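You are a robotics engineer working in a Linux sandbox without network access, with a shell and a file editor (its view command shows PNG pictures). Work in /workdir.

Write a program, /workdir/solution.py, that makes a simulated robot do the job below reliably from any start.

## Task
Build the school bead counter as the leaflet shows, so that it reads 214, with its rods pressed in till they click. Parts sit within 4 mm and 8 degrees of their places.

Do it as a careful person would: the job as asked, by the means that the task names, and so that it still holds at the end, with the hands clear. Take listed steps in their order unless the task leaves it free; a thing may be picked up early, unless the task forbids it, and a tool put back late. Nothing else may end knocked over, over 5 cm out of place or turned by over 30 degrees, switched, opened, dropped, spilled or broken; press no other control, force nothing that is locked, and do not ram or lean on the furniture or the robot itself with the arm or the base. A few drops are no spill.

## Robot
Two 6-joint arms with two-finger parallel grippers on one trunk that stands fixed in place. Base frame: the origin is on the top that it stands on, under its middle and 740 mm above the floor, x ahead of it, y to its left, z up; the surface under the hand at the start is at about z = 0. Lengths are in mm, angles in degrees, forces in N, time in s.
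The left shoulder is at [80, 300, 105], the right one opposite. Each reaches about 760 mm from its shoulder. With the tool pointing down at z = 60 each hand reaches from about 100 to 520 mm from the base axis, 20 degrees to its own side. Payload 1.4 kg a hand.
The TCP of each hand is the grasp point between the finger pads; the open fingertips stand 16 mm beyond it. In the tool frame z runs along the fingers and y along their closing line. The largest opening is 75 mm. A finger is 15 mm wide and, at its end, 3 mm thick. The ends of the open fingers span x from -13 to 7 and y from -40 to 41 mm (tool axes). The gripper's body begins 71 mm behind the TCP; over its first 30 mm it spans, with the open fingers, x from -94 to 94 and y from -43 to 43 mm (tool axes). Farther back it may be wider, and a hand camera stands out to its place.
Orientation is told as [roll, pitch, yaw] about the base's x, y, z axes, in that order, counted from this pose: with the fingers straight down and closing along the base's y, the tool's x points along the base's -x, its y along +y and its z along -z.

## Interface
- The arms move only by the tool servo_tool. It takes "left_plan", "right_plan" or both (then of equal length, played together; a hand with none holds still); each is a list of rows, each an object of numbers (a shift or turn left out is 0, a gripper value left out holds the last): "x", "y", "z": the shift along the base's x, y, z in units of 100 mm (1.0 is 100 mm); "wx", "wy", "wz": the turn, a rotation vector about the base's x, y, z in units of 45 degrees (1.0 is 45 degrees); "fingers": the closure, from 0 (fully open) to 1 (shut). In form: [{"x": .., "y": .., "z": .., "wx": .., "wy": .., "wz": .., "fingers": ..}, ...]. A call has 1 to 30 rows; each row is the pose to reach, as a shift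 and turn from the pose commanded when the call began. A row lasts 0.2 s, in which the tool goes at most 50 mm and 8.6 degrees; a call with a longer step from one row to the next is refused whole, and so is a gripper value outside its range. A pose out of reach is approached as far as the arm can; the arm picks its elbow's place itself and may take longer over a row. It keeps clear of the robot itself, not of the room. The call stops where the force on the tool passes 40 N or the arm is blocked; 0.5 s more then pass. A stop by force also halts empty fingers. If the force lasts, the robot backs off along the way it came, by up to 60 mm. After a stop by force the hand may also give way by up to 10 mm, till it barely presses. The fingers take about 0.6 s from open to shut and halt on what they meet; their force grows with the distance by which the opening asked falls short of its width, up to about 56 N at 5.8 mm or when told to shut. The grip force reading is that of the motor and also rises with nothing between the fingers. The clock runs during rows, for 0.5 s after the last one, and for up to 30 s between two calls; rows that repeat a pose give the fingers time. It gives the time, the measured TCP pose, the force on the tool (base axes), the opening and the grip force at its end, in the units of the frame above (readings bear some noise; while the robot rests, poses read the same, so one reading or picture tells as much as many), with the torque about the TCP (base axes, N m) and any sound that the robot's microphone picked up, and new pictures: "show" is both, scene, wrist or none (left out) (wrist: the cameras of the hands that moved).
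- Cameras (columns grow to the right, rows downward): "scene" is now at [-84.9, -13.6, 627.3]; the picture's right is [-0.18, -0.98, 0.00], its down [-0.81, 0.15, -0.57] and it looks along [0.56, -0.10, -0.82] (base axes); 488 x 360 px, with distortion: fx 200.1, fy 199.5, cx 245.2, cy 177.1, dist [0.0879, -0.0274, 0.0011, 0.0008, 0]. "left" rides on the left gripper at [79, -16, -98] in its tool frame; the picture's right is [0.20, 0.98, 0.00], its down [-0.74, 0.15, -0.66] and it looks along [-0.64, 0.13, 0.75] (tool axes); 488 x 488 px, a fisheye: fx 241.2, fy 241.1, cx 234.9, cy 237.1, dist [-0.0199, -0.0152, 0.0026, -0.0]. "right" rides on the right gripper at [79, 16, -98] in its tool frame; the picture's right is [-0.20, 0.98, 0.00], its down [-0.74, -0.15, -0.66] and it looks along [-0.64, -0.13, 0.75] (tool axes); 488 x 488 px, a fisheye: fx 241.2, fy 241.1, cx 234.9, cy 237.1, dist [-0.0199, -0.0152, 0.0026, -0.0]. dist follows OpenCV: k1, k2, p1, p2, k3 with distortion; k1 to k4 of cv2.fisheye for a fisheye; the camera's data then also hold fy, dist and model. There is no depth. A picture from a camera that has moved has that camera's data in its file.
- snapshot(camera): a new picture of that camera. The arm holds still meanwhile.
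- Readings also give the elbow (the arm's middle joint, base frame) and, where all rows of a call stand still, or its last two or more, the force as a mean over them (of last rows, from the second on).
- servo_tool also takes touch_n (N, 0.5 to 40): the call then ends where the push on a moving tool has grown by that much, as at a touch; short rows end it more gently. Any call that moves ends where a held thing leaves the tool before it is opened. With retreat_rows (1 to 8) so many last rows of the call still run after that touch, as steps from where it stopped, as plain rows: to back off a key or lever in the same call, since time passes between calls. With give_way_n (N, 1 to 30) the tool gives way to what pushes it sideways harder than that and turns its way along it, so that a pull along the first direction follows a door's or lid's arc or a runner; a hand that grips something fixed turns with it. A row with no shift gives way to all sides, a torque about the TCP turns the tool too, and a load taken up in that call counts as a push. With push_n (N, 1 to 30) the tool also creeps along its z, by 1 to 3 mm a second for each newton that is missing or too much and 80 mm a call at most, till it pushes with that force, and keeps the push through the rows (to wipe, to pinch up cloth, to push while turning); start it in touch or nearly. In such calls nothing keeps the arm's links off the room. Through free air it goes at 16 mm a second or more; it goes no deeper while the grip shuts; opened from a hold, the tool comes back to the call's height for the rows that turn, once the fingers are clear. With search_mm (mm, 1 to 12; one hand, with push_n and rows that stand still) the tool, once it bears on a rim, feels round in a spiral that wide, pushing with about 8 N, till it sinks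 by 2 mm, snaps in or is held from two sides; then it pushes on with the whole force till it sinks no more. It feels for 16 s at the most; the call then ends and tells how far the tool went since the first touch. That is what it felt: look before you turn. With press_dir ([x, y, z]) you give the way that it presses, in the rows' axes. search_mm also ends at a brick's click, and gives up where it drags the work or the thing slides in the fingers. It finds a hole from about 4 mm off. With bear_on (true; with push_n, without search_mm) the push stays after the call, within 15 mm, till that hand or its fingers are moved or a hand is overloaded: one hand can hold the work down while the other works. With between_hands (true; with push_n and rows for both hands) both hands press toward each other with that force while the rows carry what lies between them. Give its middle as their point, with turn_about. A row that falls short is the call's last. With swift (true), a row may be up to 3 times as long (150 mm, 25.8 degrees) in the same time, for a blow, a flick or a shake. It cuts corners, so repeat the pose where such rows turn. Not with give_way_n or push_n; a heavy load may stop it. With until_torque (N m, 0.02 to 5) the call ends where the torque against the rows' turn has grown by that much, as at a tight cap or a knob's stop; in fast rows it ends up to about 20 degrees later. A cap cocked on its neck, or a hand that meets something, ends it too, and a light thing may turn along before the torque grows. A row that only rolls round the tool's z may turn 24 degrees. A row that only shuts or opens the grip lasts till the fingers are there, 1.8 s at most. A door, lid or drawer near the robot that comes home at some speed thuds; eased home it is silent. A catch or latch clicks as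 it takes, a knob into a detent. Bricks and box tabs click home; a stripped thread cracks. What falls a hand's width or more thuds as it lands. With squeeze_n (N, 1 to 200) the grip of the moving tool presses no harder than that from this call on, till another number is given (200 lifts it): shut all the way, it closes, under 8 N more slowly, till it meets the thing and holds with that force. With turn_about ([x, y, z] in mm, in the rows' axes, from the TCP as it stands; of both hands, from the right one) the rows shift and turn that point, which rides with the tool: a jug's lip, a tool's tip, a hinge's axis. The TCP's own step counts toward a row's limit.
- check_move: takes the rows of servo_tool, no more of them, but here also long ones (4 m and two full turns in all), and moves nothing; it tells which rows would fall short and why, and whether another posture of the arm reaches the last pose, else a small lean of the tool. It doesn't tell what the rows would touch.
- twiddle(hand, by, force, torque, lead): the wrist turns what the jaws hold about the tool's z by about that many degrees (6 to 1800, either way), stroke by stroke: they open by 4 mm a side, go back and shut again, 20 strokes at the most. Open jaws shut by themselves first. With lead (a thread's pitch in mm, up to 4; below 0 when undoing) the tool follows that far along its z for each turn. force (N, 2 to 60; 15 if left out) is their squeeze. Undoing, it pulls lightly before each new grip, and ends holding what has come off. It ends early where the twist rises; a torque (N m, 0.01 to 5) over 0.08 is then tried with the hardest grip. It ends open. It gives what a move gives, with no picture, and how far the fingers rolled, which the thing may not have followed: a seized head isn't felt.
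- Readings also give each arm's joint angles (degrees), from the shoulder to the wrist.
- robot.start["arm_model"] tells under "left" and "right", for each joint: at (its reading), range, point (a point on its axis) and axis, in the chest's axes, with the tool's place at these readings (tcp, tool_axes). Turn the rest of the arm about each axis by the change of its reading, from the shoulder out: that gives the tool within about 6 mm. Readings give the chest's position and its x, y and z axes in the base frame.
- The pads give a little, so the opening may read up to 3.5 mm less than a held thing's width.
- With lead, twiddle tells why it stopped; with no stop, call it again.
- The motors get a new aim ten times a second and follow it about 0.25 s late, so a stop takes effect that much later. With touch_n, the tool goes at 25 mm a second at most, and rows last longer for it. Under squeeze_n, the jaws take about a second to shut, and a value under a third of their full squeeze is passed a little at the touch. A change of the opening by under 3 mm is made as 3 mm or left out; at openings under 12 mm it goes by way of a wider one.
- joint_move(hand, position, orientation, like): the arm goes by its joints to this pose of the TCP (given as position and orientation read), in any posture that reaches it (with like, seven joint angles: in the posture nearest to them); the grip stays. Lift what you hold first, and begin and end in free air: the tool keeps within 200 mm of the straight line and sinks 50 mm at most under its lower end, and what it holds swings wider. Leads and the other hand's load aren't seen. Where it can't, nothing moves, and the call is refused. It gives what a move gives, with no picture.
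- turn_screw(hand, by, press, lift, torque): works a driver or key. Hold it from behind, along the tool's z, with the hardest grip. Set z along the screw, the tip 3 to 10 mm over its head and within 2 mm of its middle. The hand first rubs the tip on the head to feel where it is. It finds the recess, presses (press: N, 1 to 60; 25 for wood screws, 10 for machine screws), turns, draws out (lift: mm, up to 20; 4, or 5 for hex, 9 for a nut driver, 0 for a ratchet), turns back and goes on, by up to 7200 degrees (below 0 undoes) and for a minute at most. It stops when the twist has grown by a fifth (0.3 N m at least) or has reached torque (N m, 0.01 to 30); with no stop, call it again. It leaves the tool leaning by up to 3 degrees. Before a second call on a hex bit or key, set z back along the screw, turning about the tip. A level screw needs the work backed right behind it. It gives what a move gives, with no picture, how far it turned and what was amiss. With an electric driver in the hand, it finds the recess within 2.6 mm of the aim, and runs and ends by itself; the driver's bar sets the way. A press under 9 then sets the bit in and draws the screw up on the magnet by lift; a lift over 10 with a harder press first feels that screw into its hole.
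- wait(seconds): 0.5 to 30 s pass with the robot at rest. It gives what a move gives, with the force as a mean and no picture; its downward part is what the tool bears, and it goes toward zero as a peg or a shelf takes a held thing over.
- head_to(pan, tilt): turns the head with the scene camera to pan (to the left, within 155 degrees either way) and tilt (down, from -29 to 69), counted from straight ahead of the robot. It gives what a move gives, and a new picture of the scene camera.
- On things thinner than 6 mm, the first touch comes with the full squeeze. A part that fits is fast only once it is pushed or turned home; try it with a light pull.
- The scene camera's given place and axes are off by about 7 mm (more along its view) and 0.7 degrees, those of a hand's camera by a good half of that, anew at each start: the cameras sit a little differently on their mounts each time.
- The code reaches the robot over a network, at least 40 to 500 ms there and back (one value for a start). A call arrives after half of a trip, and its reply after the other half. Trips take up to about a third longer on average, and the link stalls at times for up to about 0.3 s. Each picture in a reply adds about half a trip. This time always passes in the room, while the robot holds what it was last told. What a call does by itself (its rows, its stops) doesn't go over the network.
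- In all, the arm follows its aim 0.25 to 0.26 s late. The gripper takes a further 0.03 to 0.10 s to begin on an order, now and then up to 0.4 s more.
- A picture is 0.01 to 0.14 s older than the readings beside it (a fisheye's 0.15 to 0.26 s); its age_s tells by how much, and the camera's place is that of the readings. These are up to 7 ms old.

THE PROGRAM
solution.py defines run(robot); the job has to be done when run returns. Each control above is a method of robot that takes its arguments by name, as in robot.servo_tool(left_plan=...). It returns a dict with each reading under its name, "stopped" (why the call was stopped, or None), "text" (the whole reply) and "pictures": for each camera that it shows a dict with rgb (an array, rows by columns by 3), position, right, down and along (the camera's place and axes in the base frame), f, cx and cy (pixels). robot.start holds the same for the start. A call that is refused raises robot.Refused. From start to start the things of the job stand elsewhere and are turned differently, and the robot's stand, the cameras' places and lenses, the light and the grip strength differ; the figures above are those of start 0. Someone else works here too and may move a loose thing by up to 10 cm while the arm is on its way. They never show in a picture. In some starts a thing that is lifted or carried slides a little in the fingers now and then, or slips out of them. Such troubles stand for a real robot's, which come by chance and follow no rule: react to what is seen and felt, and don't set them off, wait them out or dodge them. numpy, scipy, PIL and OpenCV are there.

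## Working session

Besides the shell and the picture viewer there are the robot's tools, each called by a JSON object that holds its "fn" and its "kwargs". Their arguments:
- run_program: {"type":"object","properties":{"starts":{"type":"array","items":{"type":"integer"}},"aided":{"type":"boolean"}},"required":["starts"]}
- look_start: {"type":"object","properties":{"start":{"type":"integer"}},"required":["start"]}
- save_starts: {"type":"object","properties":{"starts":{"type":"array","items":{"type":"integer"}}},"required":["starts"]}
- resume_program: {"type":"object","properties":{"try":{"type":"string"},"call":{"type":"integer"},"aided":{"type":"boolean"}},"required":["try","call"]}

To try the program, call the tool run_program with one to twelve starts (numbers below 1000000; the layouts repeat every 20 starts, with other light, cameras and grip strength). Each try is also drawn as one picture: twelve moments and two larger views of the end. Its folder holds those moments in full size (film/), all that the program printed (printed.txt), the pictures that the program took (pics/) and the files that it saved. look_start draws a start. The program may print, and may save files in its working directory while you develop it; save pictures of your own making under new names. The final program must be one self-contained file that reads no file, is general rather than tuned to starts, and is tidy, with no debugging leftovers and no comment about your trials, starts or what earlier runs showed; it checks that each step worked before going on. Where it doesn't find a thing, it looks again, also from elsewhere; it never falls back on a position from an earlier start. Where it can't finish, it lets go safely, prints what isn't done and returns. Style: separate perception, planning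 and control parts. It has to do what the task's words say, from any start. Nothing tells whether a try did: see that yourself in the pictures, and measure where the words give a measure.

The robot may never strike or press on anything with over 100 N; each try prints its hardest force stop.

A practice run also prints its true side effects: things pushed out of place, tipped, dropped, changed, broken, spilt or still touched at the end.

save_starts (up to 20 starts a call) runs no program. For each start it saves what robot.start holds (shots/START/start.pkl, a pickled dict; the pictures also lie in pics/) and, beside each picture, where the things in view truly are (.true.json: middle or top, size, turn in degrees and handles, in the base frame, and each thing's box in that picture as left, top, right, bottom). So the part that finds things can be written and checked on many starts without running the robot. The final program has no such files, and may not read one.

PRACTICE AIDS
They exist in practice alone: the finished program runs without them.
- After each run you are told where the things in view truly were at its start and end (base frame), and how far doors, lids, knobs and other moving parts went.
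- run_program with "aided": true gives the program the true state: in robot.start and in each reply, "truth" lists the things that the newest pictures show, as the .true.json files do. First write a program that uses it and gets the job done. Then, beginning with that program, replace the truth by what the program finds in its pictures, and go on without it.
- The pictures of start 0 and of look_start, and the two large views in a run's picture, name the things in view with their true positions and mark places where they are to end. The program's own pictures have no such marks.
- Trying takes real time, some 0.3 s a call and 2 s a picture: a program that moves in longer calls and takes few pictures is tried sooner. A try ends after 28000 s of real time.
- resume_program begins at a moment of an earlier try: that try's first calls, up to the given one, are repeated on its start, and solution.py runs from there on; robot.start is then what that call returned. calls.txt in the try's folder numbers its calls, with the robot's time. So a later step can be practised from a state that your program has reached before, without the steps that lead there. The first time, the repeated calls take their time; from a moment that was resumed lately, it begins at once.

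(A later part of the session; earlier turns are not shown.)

```bash
cd /workdir; ls -la . src dev; cat src/10_geometry.py
```

```text
.:
total 44
drwxr-xr-x  9 agent agent 4096 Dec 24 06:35 .
drwxr-xr-x 22 root  root  4096 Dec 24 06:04 ..
drwxr-xr-x  2 agent agent 4096 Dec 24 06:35 dev
drwxr-xr-x  2 agent agent 4096 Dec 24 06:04 pics
drwxr-xr-x  5 agent agent 4096 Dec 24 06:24 runs
drwxr-xr-x 22 agent agent 4096 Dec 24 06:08 shots
-rw-r--r--  1 agent agent 4992 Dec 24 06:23 solution.py
drwxr-xr-x  2 agent agent 4096 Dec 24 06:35 src
drwxr-xr-x  3 agent agent 4096 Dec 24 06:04 start0
drwxr-xr-x  2 agent agent 4096 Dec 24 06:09 view

dev:
total 108
drwxr-xr-x 2 agent agent  4096 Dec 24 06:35 .
drwxr-xr-x 9 agent agent  4096 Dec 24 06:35 ..
-rw-r--r-- 1 agent agent  1196 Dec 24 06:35 L.py
-rw-r--r-- 1 agent agent   832 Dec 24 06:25 a2.py
-rw-r--r-- 1 agent agent  1319 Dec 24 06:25 a2b.py
-rw-r--r-- 1 agent agent  2716 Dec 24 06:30 a3.py
-rw-r--r-- 1 agent agent 12263 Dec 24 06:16 cal14.pkl
-rw-r--r-- 1 agent agent 12263 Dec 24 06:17 cal14b.pkl
-rw-r--r-- 1 agent agent  5772 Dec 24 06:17 calib.py
-rw-r--r-- 1 agent agent  1840 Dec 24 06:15 cam.py
-rw-r--r-- 1 agent agent  2397 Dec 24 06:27 col.py
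-rw-r--r-- 1 agent agent  1791 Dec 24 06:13 e1.py
-rw-r--r-- 1 agent agent  1239 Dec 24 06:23 e2.py
-rw-r--r-- 1 agent agent  1750 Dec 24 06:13 explib.py
-rw-r--r-- 1 agent agent  1140 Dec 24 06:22 fastkin.py
-rw-r--r-- 1 agent agent  2003 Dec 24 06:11 kin.py
-rw-r--r-- 1 agent agent  1286 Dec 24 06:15 lib.py
-rw-r--r-- 1 agent agent  2106 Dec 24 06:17 model.py
-rw-r--r-- 1 agent agent   744 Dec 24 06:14 mont.py
-rw-r--r-- 1 agent agent   316 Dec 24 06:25 p14.pkl
-rw-r--r-- 1 agent agent   610 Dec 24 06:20 reach.py
-rw-r--r-- 1 agent agent  1341 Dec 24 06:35 t1.py

src:
total 56
drwxr-xr-x 2 agent agent  4096 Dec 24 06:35 .
drwxr-xr-x 9 agent agent  4096 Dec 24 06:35 ..
-rw-r--r-- 1 agent agent 12525 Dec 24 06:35 10_geometry.py
-rw-r--r-- 1 agent agent  8600 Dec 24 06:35 20_parts.py
-rw-r--r-- 1 agent agent 18653 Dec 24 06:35 30_vision.py
"""Builds the school bead counter so that it reads 214.

The program has four parts:
  models      the arms' kinematics and errors, and the shapes of the parts;
  perception  finds the parts and fits their outlines, which also calibrates arms and cameras;
  planning    chooses grips and ways that are within reach and clear of other things;
  control     moves the hands and runs the leaflet's steps, checking each one.
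Lengths are in mm, angles in degrees, forces in N; poses are 4 x 4 matrices.
"""
import itertools

import cv2
import numpy as np
from scipy import ndimage

# ======================================================================================
# Geometry
# ======================================================================================

EX, EY, EZ = np.eye(3)
TOOL_DOWN = np.diag([-1.0, 1.0, -1.0])


def unit(v):
    return v / (np.linalg.norm(v, axis=-1, keepdims=True) + 1e-12)


def wrap(angle):
    return (angle + 180.0) % 360.0 - 180.0


def rotation(turn):
    """The rotation matrix of a rotation vector in degrees."""
    return cv2.Rodrigues(np.radians(np.asarray(turn, float)))[0]


def turn_of(matrix):
    """The rotation vector, in degrees, of a rotation matrix."""
    skew = np.array([matrix[2, 1] - matrix[1, 2], matrix[0, 2] - matrix[2, 0], matrix[1, 0] - matrix[0, 1]])
    return unit(skew) * np.degrees(np.arctan2(np.linalg.norm(skew), np.trace(matrix[:3, :3]) - 1))


def turn_between(a, b):
    """The shortest rotation vector that takes direction a to direction b."""
    axis = np.cross(a, b)
    return unit(axis) * np.degrees(np.arctan2(np.linalg.norm(axis), np.dot(a, b)))


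def frame(position=(0, 0, 0), axes=np.eye(3)):
    pose = np.eye(4)
    pose[:3, :3], pose[:3, 3] = axes, position
    return pose


def flat_frame(position, heading=0.0):
    return frame(position, rotation(EZ * heading))


def inverse(pose):
    return frame(-pose[:3, :3].T @ pose[:3, 3], pose[:3, :3].T)


def apply(pose, points):
    return np.asarray(points, float) @ pose[:3, :3].T + pose[:3, 3]


def shifted(pose, shift):
    return frame(pose[:3, 3] + shift, pose[:3, :3])


def bearing(v):
    return np.degrees(np.arctan2(v[1], v[0]))


def direction(heading):
    return rotation(EZ * heading) @ EX


def attitude(heading, lean):
    """Tool axes with a level closing line and the fingers leaning from straight down toward heading."""
    return rotation(EZ * heading) @ rotation(-EY * lean) @ TOOL_DOWN


def ring(radius, z, count):
    angles = np.linspace(0, 2 * np.pi, count, endpoint=False)
    return np.c_[radius * np.cos(angles), radius * np.sin(angles), np.full(count, float(z))]


def shift_twists(axes):
    """The twists (6 x n, about the base frame's origin) of 1 mm along each of the axes (n x 3)."""
    return np.vstack([axes.T, np.zeros_like(axes.T)])


def turn_twists(axes, points):
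    """The twists of one degree about each of the axes through the points."""
    return np.radians(np.vstack([np.cross(points, axes).T, axes.T]))


# ======================================================================================
# Models: what is believed about arms, cameras and parts
# ======================================================================================

class Belief:
    """One Gaussian over all errors of arms and cameras and all poses of parts."""

    def __init__(self):
        self.mean = np.zeros(0)
        self.cov = np.zeros((0, 0))

    def add(self, sigma):
        block = np.arange(len(sigma)) + len(self.mean)
        self.mean = np.pad(self.mean, (0, len(sigma)))
        self.cov = np.pad(self.cov, (0, len(sigma)))
        self.reset(block, sigma)
        return block

    def reset(self, block, sigma):
        self.fade(block, 0.0, sigma)

    def fade(self, block, keep, sigma):
        """Keeps only a share of what is known about a block and makes up the rest with sigma."""
        self.mean[block] *= keep
        self.cov[block, :] *= keep
        self.cov[:, block] *= keep
        self.loosen(block, np.sqrt(1 - keep ** 2) * np.asarray(sigma))

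    def loosen(self, block, sigma):
        self.cov[block, block] += np.square(sigma)

    def save(self):
        return self.mean.copy(), self.cov.copy()

    def restore(self, saved):
        self.mean, self.cov = saved[0].copy(), saved[1].copy()

    def correct(self, prior, jacobian, miss, weight):
        """One iteration of a Kalman update of the saved prior; miss is measured less predicted."""
        mean, cov = prior
        used = np.flatnonzero(np.abs(jacobian).sum(0))
        jacobian = jacobian[:, used]
        information = jacobian.T @ (jacobian * weight[:, None])
        pull = jacobian.T @ (weight * (miss + jacobian @ (self.mean - mean)[used]))
        gain = cov[:, used] @ np.linalg.inv(np.eye(len(used)) + information @ cov[np.ix_(used, used)])
        self.mean = mean + gain @ pull
        cov = cov - gain @ information @ cov[used, :]
        self.cov = (cov + cov.T) / 2


class Kinematics:
    """Closed-form kinematics of one arm: a turning foot, three pitch joints, a side joint and a roll."""
    SHOULDER = np.array([20.0, 0.0, 105.0])
    UPPER_ARM = np.array([0.0, 0.0, 264.0])
    FOREARM = np.array([-60.0, 0.0, 245.0])
    WRIST = np.array([0.0, 0.0, 74.0])
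    HAND = np.array([-44.0, 0.0, -165.5])
    LOW = np.array([-145.0, -88.0, 28.0, -88.0, -88.0, -118.0])
    HIGH = np.array([145.0, 118.0, 175.0, 88.0, 88.0, 118.0])

    def __init__(self, foot):
        self.foot = np.array([foot[0], foot[1], 0.0])

    def chain(self, joints):
        """The tool's pose, and a point on and the direction of each joint's axis."""
        yaw = rotation(EZ * joints[0])
        upper, fore, wrist = (yaw @ rotation(EY * pitch) for pitch in np.cumsum(joints[1:4]))
        shoulder = self.foot + yaw @ self.SHOULDER
        elbow = shoulder + upper @ self.UPPER_ARM
        knuckle = elbow + fore @ self.FOREARM
        centre = knuckle + wrist @ self.WRIST
        side = wrist @ TOOL_DOWN @ rotation(EX * joints[4])
        roll = side @ rotation(EZ * joints[5])
        points = np.array([self.foot, shoulder, elbow, knuckle, centre, centre])
        axes = np.array([EZ, yaw[:, 1], yaw[:, 1], yaw[:, 1], side[:, 0], side[:, 2]])
        return frame(centre + roll @ self.HAND, roll @ TOOL_DOWN), points, axes

    def joints(self, pose):
        """Joint angles for a pose; beyond the arm's reach the elbow comes out straight."""
        roll = pose[:3, :3] @ TOOL_DOWN
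        centre = pose[:3, 3] - roll @ self.HAND - self.foot
        yaw = bearing(centre)
        local = rotation(-EZ * yaw) @ roll
        pitch = np.degrees(np.arctan2(local[0, 2], local[2, 2]))
        span = rotation(-EZ * yaw) @ centre + rotation(EY * pitch) @ self.WRIST - self.SHOULDER
        upper, fore, reach = (np.linalg.norm(v) for v in (self.UPPER_ARM, self.FOREARM, span))
        bend = np.arccos(np.clip((reach ** 2 - upper ** 2 - fore ** 2) / (2 * upper * fore), -1, 1))
        lead = np.arctan2(fore * np.sin(bend), upper + fore * np.cos(bend))
        shoulder = np.degrees(np.arctan2(span[0], span[2]) - lead)
        elbow = np.degrees(bend - np.arctan2(self.FOREARM[0], self.FOREARM[2]))
        return np.array([yaw, shoulder, elbow, wrap(pitch + 180 - shoulder - elbow),
                         np.degrees(np.arcsin(np.clip(-local[1, 2], -1, 1))), bearing(local[1, 1::-1])])

    def margin(self, joints):
        """Degrees left to the nearest joint limit."""
        return min((joints - self.LOW).min(), (self.HIGH - joints).min())


class Arm:
    """Where a hand truly is, given its readings: joint offsets, sag, play and a constant shift."""
    OFFSET_SIGMA = np.array([0.8, 1.2, 1.2, 3.0, 3.0, 2.5])
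    SLACK_SIGMA = np.array([0.07, 0.07, 0.1, 0.15, 0.15, 0.15])
    SAG = np.array([0.1, 0.1, 0.3])
    SAG_SIGMA = np.array([0.08, 0.12, 0.3])
    LINK_WEIGHTS = np.array([14.0, 10.0, 13.0])
    PLAY = 0.13

    def __init__(self, belief, side, foot, reading):
        self.belief, self.side = belief, side
        self.kinematics = Kinematics(foot)
        self.foot = self.kinematics.foot
        self.offset = belief.add(self.OFFSET_SIGMA)
        self.slack = belief.add(self.SLACK_SIGMA)
        self.sag = belief.add(self.SAG_SIGMA)
        self.play = belief.add([0.08])
        self.shift = belief.add([12.0, 12.0, 8.0])
        self.reading = reading
        self.opening = 75.0
        self.swing = 0.0
        self._joints = self.kinematics.joints(reading)

    def moved_to(self, reading):
        """Takes a new reading; what was known of the passing errors fades with the way gone."""
        joints = self.kinematics.joints(reading)
        travel = joints - self._joints
        self.swing = np.clip(self.swing + travel[0] / self.PLAY, -1, 1)
        self.belief.fade(self.slack, np.exp(-np.abs(travel).max() / 25), self.SLACK_SIGMA)
        self.reading, self._joints = reading, joints

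    def _loads(self, joints):
        """Gravity's torque (N m) on the three pitch joints."""
        tool, points, axes = self.kinematics.chain(joints)
        out = np.cross(axes[1], EZ)
        reach = np.append(points[1:4] @ out, tool[:3, 3] @ out) / 1000
        middles = (reach[:-1] + reach[1:]) / 2
        return np.array([self.LINK_WEIGHTS[i:] @ (middles[i:] - reach[i]) for i in range(3)])

    def _joint_errors(self, joints):
        mean = self.belief.mean
        errors = mean[self.offset] + mean[self.slack]
        errors[0] -= (self.PLAY + mean[self.play][0]) * self.swing
        errors[1:4] += (self.SAG + mean[self.sag]) * self._loads(joints)
        return errors

    def pose(self):
        joints = self._joints + self._joint_errors(self._joints)
        return shifted(self.kinematics.chain(joints)[0], self.belief.mean[self.shift])

    def twists(self):
        """How the true pose changes with each entry of the belief."""
        _, points, axes = self.kinematics.chain(self._joints + self._joint_errors(self._joints))
        turns = turn_twists(axes, points + self.belief.mean[self.shift])
        twists = np.zeros((6, len(self.belief.mean)))
        twists[:, self.offset] = twists[:, self.slack] = turns
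        twists[:, self.sag] = turns[:, 1:4] * self._loads(self._joints)
        twists[:, self.play] = -turns[:, :1] * self.swing
        twists[:, self.shift] = shift_twists(np.eye(3))
        return twists

    def joints_for(self, pose):
        """The joint readings at which the hand truly has this pose."""
        joints = self.kinematics.joints(shifted(pose, -self.belief.mean[self.shift]))
        return joints - self._joint_errors(joints)

    def reading_for(self, pose):
        return self.kinematics.chain(self.joints_for(pose))[0]

    def margin(self, pose):
        """Degrees left to the nearest joint limit at this true pose."""
        true_joints = self.kinematics.joints(shifted(pose, -self.belief.mean[self.shift]))
        return self.kinematics.margin(true_joints - self._joint_errors(true_joints))


class Body:
    """A rigid thing whose pose, in its parent's frame or else the base frame, is part of the belief."""

    def __init__(self, belief, pose, sigma, parent=None):
        self.belief = belief
        self.block = belief.add(np.zeros(6))
        self.place(pose, sigma, parent)

    def place(self, pose, sigma, parent=None):
        """Starts anew from this pose in the parent's frame; sigma has three shifts and three turns."""
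        self.origin, self.parent = pose, parent
        self.belief.reset(self.block, sigma)

    def hand_to(self, parent, sigma):
        """Keeps the pose, from now on as one in the frame of another parent (or of none)."""
        self.place(self.pose() if parent is None else inverse(parent.pose()) @ self.pose(), sigma, parent)

    def loosen(self, sigma):
        self.belief.loosen(self.block, sigma)

    def local_pose(self):
        change = self.belief.mean[self.block]
        return frame(self.origin[:3, 3] + change[:3], rotation(change[3:]) @ self.origin[:3, :3])

    def pose(self):
        return self.local_pose() if self.parent is None else self.parent.pose() @ self.local_pose()

    def position(self):
        return self.pose()[:3, 3]

    def twists(self):
        if self.parent is None:
            axes, twists = np.eye(3), np.zeros((6, len(self.belief.mean)))
        else:
            axes, twists = self.parent.pose()[:3, :3].T, self.parent.twists()
        twists[:, self.block] = np.hstack([shift_twists(axes), turn_twists(axes, self.position())])
        return twists
```

```bash
cd /workdir; cat src/20_parts.py; cat src/30_vision.py
```

```text
def straight_edge(start, end, outward, spacing, trim=2.0):
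    """Outline samples along a straight edge: rows of point, tangent and outward direction."""
    start, end = np.asarray(start, float), np.asarray(end, float)
    along = unit(end - start)
    count = max(2, int(np.linalg.norm(end - start) / spacing))
    points = np.linspace(start + trim * along, end - trim * along, count)
    return np.stack(np.broadcast_arrays(points, along, np.asarray(outward, float)), axis=1)


def round_edge(centre, radius, count):
    """Outline samples round a level circle."""
    outward = ring(1, 0, count)
    return np.stack([centre + radius * outward, np.cross(EZ, outward), outward], axis=1)


def silhouette(cloud, eye, angles, first=EZ):
    """Outline samples of a convex cloud of points, at these angles from the direction first."""
    sight = unit(cloud.mean(0) - eye)
    across = unit(np.cross(sight, first + 1e-6))
    outward = np.outer(np.cos(np.radians(angles)), np.cross(across, sight)) + np.outer(np.sin(np.radians(angles)), across)
    rays = (cloud - eye) / ((cloud - eye) @ sight)[:, None]
    return np.stack([cloud[np.argmax(rays @ outward.T, axis=0)], np.cross(sight, outward), outward], axis=1)


def top_edges(half, eye, spacing):
    """Outline samples of a box's top, without the edges whose side is seen as a mere sliver."""
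    edges = []
    for out, along in ((EX, EY), (-EX, EY), (EY, EX), (-EY, EX)):
        middle = half * (out + EZ)
        if not -0.003 < 2 * half[2] * (eye - middle) @ out / np.sum((eye - middle) ** 2) < 0.014:
            edges.append(straight_edge(middle - half * along, middle + half * along, out, spacing))
    return edges


class Part(Body):
    """A body with a shape: a box or an upright cylinder about its own origin."""
    half = np.zeros(3)
    is_round = False
    colour = None
    least_support = 0.5

    def outline(self, eye):
        """Samples of the edges that show from eye, in the part's own frame."""
        raise NotImplementedError

    def solid(self):
        return Solid(self.pose(), self.half, self.is_round)

    def heading(self):
        return bearing(self.pose()[:3, 0])

    def tilt(self):
        return np.degrees(np.arccos(min(1.0, abs(self.pose()[2, 2]))))


class Solid:
    """A box or cylinder at a fixed pose, for tests of clearance and of sight."""

    def __init__(self, pose, half, is_round=False):
        self.pose, self.half, self.is_round = pose, np.asarray(half, float), is_round
        self._inverse = inverse(pose)

    def distance(self, points):
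        local = np.abs(apply(self._inverse, points))
        if self.is_round:
            beyond = np.stack([np.hypot(local[..., 0], local[..., 1]), local[..., 2]], -1) - self.half[1:]
        else:
            beyond = local - self.half
        return np.linalg.norm(np.maximum(beyond, 0), axis=-1) + np.minimum(beyond.max(-1), 0)

    def hides(self, eye, points, margin):
        """Which points lie behind or in this solid, widened sideways by margin, as seen from eye."""
        eye, points = apply(self._inverse, eye), apply(self._inverse, points)
        if self.is_round:
            facing = rotation(EZ * bearing(eye))
            eye, points = eye @ facing, points @ facing
        half, rays = self.half + margin * np.array([1, 1, 0.3]), points - eye + 1e-9
        near, far = (-half - eye) / rays, (half - eye) / rays
        enter, leave = np.minimum(near, far).max(-1), np.maximum(near, far).min(-1)
        return (enter < leave) & (enter < 1) & (leave > 0)


PITCH = 55.0
COLUMNS = (("red", 2, -PITCH), ("yellow", 1, 0.0), ("green", 4, PITCH))


class Base(Part):
    """The wooden base; its x runs from the hundreds to the units, and the labels are on its -y side."""
    half = np.array([100.0, 40.0, 15.0])
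    HOLE_DEPTH = 24.0

    def __init__(self, *args):
        super().__init__(*args)
        self.rods = [None, None, None]

    def mouth(self, column):
        """The middle of a hole's mouth in the base's frame."""
        return np.array([COLUMNS[column][2], 0.0, self.half[2]])

    def outline(self, eye):
        holes = [round_edge(self.mouth(i) - 1.4 * EZ, 5.4, 12) for i in range(3) if self.rods[i] is None]
        return np.vstack(top_edges(self.half, eye, 5.0) + holes)


class Rod(Part):
    half = np.array([5.0, 5.0, 75.0])
    is_round = True
    least_support = 0.45
    _END = np.vstack([ring(4.3, 75.0, 36), ring(5.0, 74.3, 36)])

    def outline(self, eye):
        facing = unit(eye * [1, 1, 0])
        sine = min(0.9, self.half[0] / np.hypot(*eye[:2]))
        edges = []
        for sign in (1, -1):
            out = facing * sine + sign * np.cross(EZ, facing) * np.sqrt(1 - sine ** 2)
            edges.append(straight_edge(5 * out - 74 * EZ, 5 * out + 74 * EZ, out, 3.0))
            edges.append(silhouette(sign * self._END, eye, np.linspace(-45, 45, 7), sign * EZ))
        return np.vstack(edges)


class Bead(Part):
    half = np.array([17.0, 17.0, 6.5])
    is_round = True
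    _HULL = np.vstack([ring(radius, sign * z, 72) for sign in (1, -1)
                       for radius, z in ((15.0, 6.5), (16.0, 6.2), (16.7, 5.5), (17.0, 4.5))])

    def __init__(self, colour, *args):
        super().__init__(*args)
        self.colour = colour

    def outline(self, eye):
        return silhouette(self._HULL, eye, np.arange(0, 360, 7.5))


class Rail(Part):
    half = np.array([82.5, 13.0, 9.0])
    colour = "blue"

    def outline(self, eye):
        edges = []
        faces = [sign * axis for axis in np.eye(3) for sign in (1, -1)]
        for a, b in itertools.combinations(faces, 2):
            if a @ b == 0 and (eye @ a > self.half @ np.abs(a)) != (eye @ b > self.half @ np.abs(b)):
                middle, along = self.half * (a + b), self.half * np.cross(a, b)
                edges.append(straight_edge(middle - along, middle + along, a + b, 3.0))
        return np.vstack(edges)


class Tray(Part):
    """A white tray with a low rim."""
    FLOOR = 4.0
    colour = "white"

    def __init__(self, half, *args):
        super().__init__(*args)
        self.half = np.asarray(half)

    def outline(self, eye):
        edges = []
        for out, along in ((EX, EY), (-EX, EY), (EY, EX), (-EY, EX)):
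            middle = self.half * (out + EZ)
            if (eye - middle) @ out < 0.2 * eye[2]:
                edges.append(straight_edge(middle - self.half * along, middle + self.half * along, out, 8.0, 14.0))
        return np.vstack(edges)

    def rims(self):
        return [Solid(self.pose() @ frame((self.half - 2.0) * out), self.half * (1 - np.abs(out)) + 2.0 * np.abs(out))
                for out in (EX, -EX, EY, -EY)]


BEAD_TRAY = np.array([107.5, 65.0, 6.5])
ROD_TRAY = np.array([105.0, 77.5, 6.5])


class Holder(Part):
    """The block in the rod tray in which the rods stand."""
    half = np.array([75.0, 15.0, 13.0])
    OFF_MIDDLE = 40.0
    least_support = 0.35

    def outline(self, eye):
        return np.vstack(top_edges(self.half, eye, 5.0))


class Fingers(Part):
    """The two fingers of a hand, which show where its camera sits relative to them."""
    colour = "dark"
    FRONT = np.array([[5.0, 2.0, 16.0], [5.0, 6.7, -11.0], [5.0, 23.5, -53.0]])
    BACK = np.array([[-7.0, 0.0, 16.0], [-45.0, 0.0, -22.0]])

    def __init__(self, belief, arm):
        super().__init__(belief, np.eye(4), np.zeros(6), arm)

    def _both(self, points):
        return [(points + EY * self.parent.opening / 2) * [1, sign, 1] for sign in (1, -1)]

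    def outline(self, eye):
        edges = []
        for front, back in zip(self._both(self.FRONT), self._both(self.BACK)):
            out = EY * np.sign(front[0, 1])
            edges += [straight_edge(a, b, out, 2.0) for a, b in zip(front, front[1:])]
            edges.append(straight_edge(back[0], back[1], -out, 2.5, 4.0))
            edges.append(straight_edge(front[0] * [1, 0, 1] + back[0] * EY, front[0], EZ, 0.7, 0.6))
        return np.vstack(edges)

    def hulls(self):
        """Convex clouds of points that together cover the gripper, in the tool's frame."""
        levels = [np.array([[x, y, z] for x in (back, 5.5) for y in (0.0, thick)])
                  for z, back, thick in ((16.5, -7.5, 2.5), (-11.0, -35.0, 7.0), (-53.0, -85.0, 24.0), (-66.0, -92.0, 24.0))]
        pieces = [piece for a, b in zip(levels, levels[1:]) for piece in self._both(np.vstack([a, b]))]
        rack = np.array(list(itertools.product((-92.0, 7.0), (-42.0, 42.0), (-63.0, -92.0))))
        return pieces + [rack, np.array(list(itertools.product((-70.0, -15.0), (-30.0, 30.0), (-85.0, -170.0))))]


# ======================================================================================
# Perception
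# ======================================================================================

def ramp(values, low, high):
    return np.clip((values - low) / (high - low), 0, 1).astype(np.float32)


def picture_pose(picture):
    left, _, right = np.linalg.svd(np.array([picture["right"], picture["down"], picture["along"]], float).T)
    return frame(picture["position"], left @ right)


class Camera(Body):
    """A camera with the error of its mount, and the colour that the table's wood has in it."""

    def __init__(self, *args):
        super().__init__(*args)
        self.wood = np.array([122.0, 105.0, 79.0])

    def learn_wood(self, rgb):
        pixels = cv2.resize(rgb, None, fx=0.25, fy=0.25, interpolation=cv2.INTER_AREA).reshape(-1, 3) + 1.0
        warm, yellow = np.log(pixels[:, 0] / pixels[:, 1]), np.log(pixels[:, 1] / pixels[:, 2])
        wooden = (warm > 0.05) & (warm < 0.45) & (yellow > 0.15) & (yellow < 0.6) & (pixels[:, 1] > 40)
        if wooden.mean() > 0.08:
            ratios = np.exp([np.median(warm[wooden]), 0.0, -np.median(yellow[wooden])])
            self.wood = np.median(pixels[wooden, 1]) * ratios


class View:
    """One picture: its lens, its colours relative to the wood, and where the gripper hides it."""

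    def __init__(self, picture, camera, fingers=None):
        self.camera, self.fingers = camera, fingers
        self.focal = np.array([picture["f"], picture.get("fy", picture["f"])], float)
        self.centre = np.array([picture["cx"], picture["cy"]], float)
        self.distortion = np.array(picture.get("dist", np.zeros(5)), float)
        self.fisheye = picture.get("model") == "fisheye"
        rgb = np.ascontiguousarray(picture["rgb"])
        camera.learn_wood(rgb)
        self.image = cv2.GaussianBlur((rgb / camera.wood).astype(np.float32), (0, 0), 0.6)
        self.maps = self._colour_maps()
        self.lens = np.ones(rgb.shape[:2], np.float32)
        if self.fisheye:
            rows, columns = np.indices(rgb.shape[:2])
            self.lens = (np.hypot(columns - self.centre[0], rows - self.centre[1]) < 245).astype(np.float32)
        self.open = self.lens * (1 - self._gripper_mask())

    def _colour_maps(self):
        red, green, blue = np.moveaxis(np.log(cv2.GaussianBlur(self.image, (0, 0), 0.5) + 0.04), 2, 0)
        a, b, light = red - green, green - blue, self.image.mean(2)
        lit = ramp(self.image.max(2), 0.15, 0.3)
        return {
            "red": ramp(a, 0.15, 0.4) * ramp(b - 0.3 * a, 0.1, -0.05) * lit,
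            "yellow": ramp(b, 0.2, 0.45) * ramp(np.abs(a), 0.35, 0.2) * lit,
            "green": ramp(a, -0.25, -0.5) * ramp(b, -0.27, -0.12) * lit,
            "blue": ramp(a + b, -0.8, -1.15) * ramp(b, -0.45, -0.6) * lit,
            "white": ramp(np.hypot(a + 0.19, b + 0.3), 0.24, 0.14) * ramp(light, 0.6, 0.9),
            "wood": ramp(np.hypot(a, 0.7 * b), 0.22, 0.14) * lit,
            "cloth": ramp(np.hypot(a + 0.19, b + 0.3), 0.25, 0.35) * ramp(a, -0.15, -0.25) * lit,
            "dark": ramp(light, 1.1, 0.2),
            "light": light,
        }

    def _gripper_mask(self):
        mask = np.zeros(self.lens.shape, np.uint8)
        if self.fingers is not None:
            for cloud in self.fingers.hulls():
                dense = np.vstack([(cloud[:, None] * share + cloud * (1 - share)).reshape(-1, 3) for share in (0.25, 0.5)])
                pixels = self.project(apply(self.fingers.pose(), dense))
                cv2.fillConvexPoly(mask, cv2.convexHull(np.round(pixels).astype(np.int32)), 1)
        return cv2.dilate(mask, cv2.getStructuringElement(cv2.MORPH_ELLIPSE, (5, 5)))

    def eye(self):
        return self.camera.position()

    def project(self, points):
        x, y, z = np.moveaxis(apply(inverse(self.camera.pose()), points), -1, 0)
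        k = self.distortion
        if self.fisheye:
            radius = np.hypot(x, y) + 1e-9
            angle = np.minimum(np.arctan2(radius, z), 1.5)
            scale = angle * np.polyval([k[3], k[2], k[1], k[0], 1], angle ** 2) / radius
            return np.stack([x * scale, y * scale], -1) * self.focal + self.centre
        x, y = x / np.maximum(z, 1), y / np.maximum(z, 1)
        square = x * x + y * y
        scale = np.polyval([k[4], k[1], k[0], 1], np.minimum(square, 3.0))
        return np.stack([x * scale + 2 * k[2] * x * y + k[3] * (square + 2 * x * x),
                         y * scale + k[2] * (square + 2 * y * y) + 2 * k[3] * x * y], -1) * self.focal + self.centre

    def slopes(self, points):
        """How the pixels of points (n x 3) change with the points: n x 2 x 3."""
        pixels = self.project(points[:, None] + np.vstack([np.zeros(3), 0.1 * np.eye(3)]))
        return np.swapaxes(pixels[:, 1:] - pixels[:, :1], 1, 2) / 0.1

    @staticmethod
    def sample(image, pixels, mode=cv2.INTER_LINEAR):
        pixels = np.atleast_2d(pixels).astype(np.float32)
        grid = pixels.reshape(len(pixels), -1, 2)
        return cv2.remap(image, grid[..., 0], grid[..., 1], mode).reshape(pixels.shape[:-1] + image.shape[2:])

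    def shows(self, points, solids, margin=1.5):
        """Which points are in the picture and hidden neither by the gripper nor by one of the solids."""
        shown, eye = self.sample(self.open, self.project(points)) > 0.99, self.eye()
        for solid in solids:
            shown &= ~solid.hides(eye, points, margin)
        return shown


class Plan:
    """A view redrawn from above, as if everything lay at one height."""

    def __init__(self, view, low, high, z, step):
        self.view, self.step = view, step
        xs, ys = (np.arange(a, b, step) for a, b in zip(low[:2], high[:2]))
        self.points = np.stack(np.broadcast_arrays(xs[:, None], ys[None, :], float(z)), -1)
        self._pixels = view.project(self.points)
        self.open = view.sample(view.open, self._pixels)

    def of(self, name):
        return self.view.sample(self.view.maps[name], self._pixels)

    def image(self):
        return self.view.sample(self.view.image, self._pixels)

    def ring_mean(self, values, inner, outer):
        """The mean of the visible values between two radii round each point; unseen ones count a little, as 0."""
        reach = np.arange(-np.ceil(outer / self.step), np.ceil(outer / self.step) + 1) * self.step
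        radii = np.hypot(reach[:, None], reach)
        kernel = ((radii >= inner) & (radii <= outer)).astype(np.float32)
        seen = cv2.filter2D(0.25 + 0.75 * self.open, -1, kernel, borderType=cv2.BORDER_REPLICATE)
        return cv2.filter2D(values * self.open, -1, kernel, borderType=cv2.BORDER_REPLICATE) / seen

    def peaks(self, score, least, apart):
        """The points at which the score peaks, best first."""
        score, found = score.copy(), []
        while score.max() > least and len(found) < 30:
            point = self.points[np.unravel_index(score.argmax(), score.shape)]
            found.append(point)
            score[np.linalg.norm(self.points - point, axis=-1) < apart] = -1
        return found


WORK_LOW, WORK_HIGH = np.array([-20.0, -680.0]), np.array([480.0, 480.0])


def find_beads(view, colour, low=WORK_LOW, high=WORK_HIGH, hidden=()):
    """The places of the beads of one colour that lie on the table or in a tray."""
    plan = Plan(view, low, high, 9.0, 1.5)
    member = plan.of(colour)
    for solid in hidden:
        member = member * ~solid.hides(view.eye(), plan.points, 2.0)
    score = plan.ring_mean(member, 7.5, 15.5) - 1.2 * plan.ring_mean(member, 21, 27)
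    return plan.peaks(score - 0.25 * plan.ring_mean(member, 0, 3), 0.3, 29)


def find_holes(view, around):
    """The places of dark holes in wood near a point at the height of the base's top."""
    plan = Plan(view, around - 130, around + 130, 2 * Base.half[2] - 1.4, 1.0)
    light = plan.of("light")
    score = 1 - plan.ring_mean(light, 0, 4) / (plan.ring_mean(light, 8, 12) + 1e-3)
    return plan.peaks(score * (plan.ring_mean(plan.of("wood"), 9, 16) > 0.8) * plan.open, 0.3, 20)


def find_rectangles(view, half, z, colour, low=WORK_LOW, high=WORK_HIGH, step=2.5):
    """Rectangles at height z with sharp sides and this colour, as (score, position, heading), best first."""
    middle = np.append((low[:2] + high[:2]) / 2, z)
    radius = np.linalg.norm(high[:2] - low[:2]) / 2 + np.hypot(*half[:2])
    plan = Plan(view, middle - radius, middle + radius, z, step)
    member = plan.of(colour)
    if colour == "wood":
        light = cv2.GaussianBlur(plan.of("light"), (0, 0), 1.0)
        member = member * ramp(light / (cv2.GaussianBlur(light, (0, 0), 70 / step) + 1e-3), 0.95, 1.3)
    layers = np.dstack([np.log(plan.image() + 0.1), member])
    seen = cv2.erode(plan.open, np.ones((3, 3)))
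    size, pivot = len(seen), (radius / step, radius / step)
    long, wide = (int(round(h / step)) for h in half[:2])
    found = []
    for heading in np.arange(0, 180, 3.0):
        warp = cv2.getRotationMatrix2D(pivot, heading, 1.0)
        warp = cv2.invertAffineTransform(warp)
        turned, visible = cv2.warpAffine(layers, warp, (size, size)), cv2.warpAffine(seen, warp, (size, size))
        sides = []
        for axis, offset, box in ((0, long, (2 * wide - 1, 1)), (1, wide, (1, 2 * long - 1))):
            change = (np.roll(turned[..., :3], 1, axis) - np.roll(turned[..., :3], -1, axis)) * visible[..., None]
            sharp = cv2.blur(np.minimum(np.abs(cv2.blur(change, tuple(min(n, 5) for n in box))).max(2), 0.25), box) / 0.25
            sides += [np.roll(sharp, sign * offset, axis) for sign in (1, -1)]
        inner, outer = (2 * wide - 1, 2 * long - 1), (2 * wide + 9, 2 * long + 9)
        inside, around = (cv2.boxFilter(turned[..., 3] * visible, -1, box, normalize=False) for box in (inner, outer))
        contrast = inside / np.prod(inner) - (around - inside) / (np.prod(outer) - np.prod(inner))
        score = 0.5 * contrast + 0.35 * np.mean(sides, 0) + 0.15 * np.min(sides, 0)
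        for _ in range(3):
            row, column = np.unravel_index(score.argmax(), score.shape)
            position = middle + rotation(EZ * heading) @ [row * step - radius, column * step - radius, 0]
            if np.all(position[:2] > low[:2]) and np.all(position[:2] < high[:2]):
                found.append((score[row, column], position, heading))
            score[max(0, row - long):row + long, max(0, column - wide):column + wide] = -1
    distinct = []
    for candidate in sorted(found, key=lambda c: -c[0]):
        if all(np.linalg.norm(candidate[1] - other[1]) > half[1] for other in distinct):
            distinct.append(candidate)
    return distinct


def pixel_jacobian(view, body, points):
    """How the pixels of points that ride with a body change with the belief: n x 2 x size."""
    slopes = view.slopes(points)
    return np.concatenate([slopes, np.cross(points[:, None], slopes)], 2) @ (body.twists() - view.camera.twists())


def match_marks(view, marks, spots):
    """Brings a roughly known camera into line with known points.

    marks are (kind, body, point in the body's frame) and spots are (kind, pixel); the largest set of
    pairs that fits the belief is used. Returns the number of pairs.
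    """
    belief = view.camera.belief

    def predict():
        points = [apply(body.pose(), point)[None] for _, body, point in marks]
        jacobian = np.concatenate([pixel_jacobian(view, mark[1], point) for mark, point in zip(marks, points)])
        return view.project(np.vstack(points)), jacobian

    pixels, jacobian = predict()
    flat = jacobian.reshape(-1, len(belief.mean))
    spread = flat @ belief.cov @ flat.T + 2.0 ** 2 * np.eye(len(flat))
    pairs = [(i, j) for i, mark in enumerate(marks) for j, spot in enumerate(spots) if mark[0] == spot[0]]

    def surprise(chosen):
        rows = np.ravel([(2 * i, 2 * i + 1) for i, _ in chosen])
        miss = np.ravel([spots[j][1] - pixels[i] for i, j in chosen])
        return miss @ np.linalg.solve(spread[np.ix_(rows, rows)], miss)

    pairs = [pair for pair in pairs if surprise([pair]) < 25]
    best, best_score = [], 0.0
    for seed in itertools.combinations(pairs, 2):
        chosen = list(seed)
        if seed[0][0] == seed[1][0] or seed[0][1] == seed[1][1] or surprise(chosen) > 30:
            continue
        while True:
            free = [(surprise(chosen + [(i, j)]), (i, j)) for i, j in pairs if all(i != a and j != b for a, b in chosen)]
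            if not free or min(free)[0] > surprise(chosen) + 12:
                break
            chosen.append(min(free)[1])
        if 15 * len(chosen) - surprise(chosen) > best_score:
            best, best_score = chosen, 15 * len(chosen) - surprise(chosen)
    if len(best) >= 3:
        prior, rows = belief.save(), [i for i, _ in best]
        for _ in range(4):
            pixels, jacobian = predict()
            miss = (np.array([spots[j][1] for _, j in best]) - pixels[rows]).ravel()
            belief.correct(prior, jacobian[rows].reshape(len(miss), -1), miss, 1 / (2.5 ** 2 + miss ** 2))
    return len(best)


class Outline:
    """The visible outline of a part in a view, with the picture's edges across each of its samples."""
    STEP = 0.5

    def __init__(self, view, part, solids):
        self.view, self.part = view, part
        pose = part.pose()
        samples = part.outline(apply(inverse(pose), view.eye()))
        points = apply(pose, samples[:, 0])
        own = isinstance(part, Fingers)
        samples = samples[np.ones(len(points), bool) if own else view.shows(points, solids)]
        self.local = samples[:, 0]
        if len(self.local):
            slopes = view.slopes(self.points())
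            along = unit(np.einsum("nij,nj->ni", slopes, samples[:, 1] @ pose[:3, :3].T))
            outward = np.einsum("nij,nj->ni", slopes, samples[:, 2] @ pose[:3, :3].T)
            self.along, self.normals = along, unit(outward - along * np.sum(outward * along, 1, keepdims=True))
            self.start = view.project(self.points())
            self.open = view.lens if own else view.open

    def points(self):
        return apply(self.part.pose(), self.local)

    def offsets(self):
        """How far each sample has moved outward since the outline was taken."""
        return np.sum((self.view.project(self.points()) - self.start) * self.normals, 1)

    def jacobian(self):
        return np.einsum("ni,nij->nj", self.normals, pixel_jacobian(self.view, self.part, self.points()))

    def scan(self, reach):
        """Offsets along the normals, and at each how strong an edge is there and how well it suits the part."""
        offsets = np.arange(-reach - 2.5, reach + 2.6, self.STEP)
        pixels = self.start[:, None] + offsets[:, None] * self.normals[:, None]
        colours = np.mean([self.view.sample(self.view.image, pixels + side * self.along[:, None], cv2.INTER_CUBIC)
                           for side in (-1.3, 0.0, 1.3)], 0)
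        strength = np.linalg.norm(colours[:, 6:-4] - colours[:, 4:-6], axis=2)
        merit = np.sqrt(ramp(strength / (colours[:, 5:-5].mean(2) + 0.3), 0.012, 0.16))
        if self.part.colour:
            member = self.view.sample(self.view.maps[self.part.colour], pixels)
            merit *= ramp(member[:, :-10] - member[:, 10:], 0.05, 0.35)
        merit *= self.view.sample(self.open, pixels[:, 5:-5]) > 0.99
        return offsets[5:-5], strength, merit

    def edges(self, reach):
        """The sub-pixel offset and the merit of every edge along each normal (merit 0 where there is none)."""
        offsets, strength, merit = self.scan(reach)
        before, here, after = strength[:, :-2], strength[:, 1:-1], strength[:, 2:]
        fraction = 0.5 * (before - after) / np.minimum(before - 2 * here + after, -1e-9)
        strongest = ndimage.maximum_filter1d(strength, 9, axis=1)[:, 1:-1]
        peak = (here >= before) & (here > after) & (here > 0.6 * strongest)
        return offsets[1:-1] + self.STEP * np.clip(fraction, -0.5, 0.5), merit[:, 1:-1] * peak


def likeliest_offsets(outline, modes):
    """Searches the part's uncertain ways (modes: samples x ways, in pixels a sigma) for the best lie on edges."""
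    reach = float(np.clip(np.ceil(3 * np.linalg.norm(modes, axis=1).max()), 3, 45))
    places, merit = outline.edges(reach)
    generator, rows = np.random.default_rng(0), np.arange(len(modes))
    tries = generator.normal(size=(1500, modes.shape[1])) * 1.2
    tries[0] = 0
    for width in (max(1.0, reach / 12), max(0.9, reach / 24), 0.8, 0.7):
        soft = ndimage.gaussian_filter1d(merit, width / outline.STEP, axis=1) * (width / outline.STEP * 2.5)
        index = np.round((tries @ modes.T + reach) / outline.STEP).astype(int) - 1
        score = np.minimum(soft, 1)[rows, np.clip(index, 0, places.shape[1] - 1)].sum(1) - 0.6 * np.sum(tries ** 2, 1)
        elite = tries[np.argsort(-score)[:25]]
        jitter = np.minimum(0.6, width / np.sqrt(np.mean(modes ** 2, 0)))
        tries = np.vstack([elite, np.repeat(elite, 30, 0) + generator.normal(size=(750, modes.shape[1])) * jitter])
    return modes @ elite[0]


def fit_part(view, part, solids, sigma=0.6):
    """Fits a part's outline to a view and updates the belief.

    Returns True where the outline lies on edges, False where it doesn't, and None where too little
    of it shows; the belief changes only in the first case.
    """
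    belief = part.belief
    prior = belief.save()
    outline = Outline(view, part, solids)
    if len(outline.local) < 14:
        return None
    jacobian = outline.jacobian()
    values, vectors = np.linalg.eigh(jacobian @ belief.cov @ jacobian.T)
    if values[-1] > len(values) * 0.8 ** 2:
        modes = (vectors * np.sqrt(np.maximum(values, 1e-9)))[:, -6:]
        belief.correct(prior, jacobian, likeliest_offsets(outline, modes), np.full(len(modes), 0.5))
    for width in (2.0, 1.2, 0.8):
        outline = Outline(view, part, solids)
        if len(outline.local) < 10:
            belief.restore(prior)
            return None
        places, merit = outline.edges(5.0)
        rows = np.arange(len(places))
        for _ in range(3):
            miss = places - outline.offsets()[:, None]
            best = np.argmax(merit * np.exp(-0.5 * (miss / (1.5 * width)) ** 2), 1)
            miss, found = miss[rows, best], merit[rows, best]
            belief.correct(prior, outline.jacobian(), miss, found / (1 + (miss / width) ** 2) ** 2 / sigma ** 2)
    part.support = np.mean((np.abs(miss) < 1.0) & (found > 0.25))
    if part.support < part.least_support:
        belief.restore(prior)
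    return bool(part.support >= part.least_support)
```

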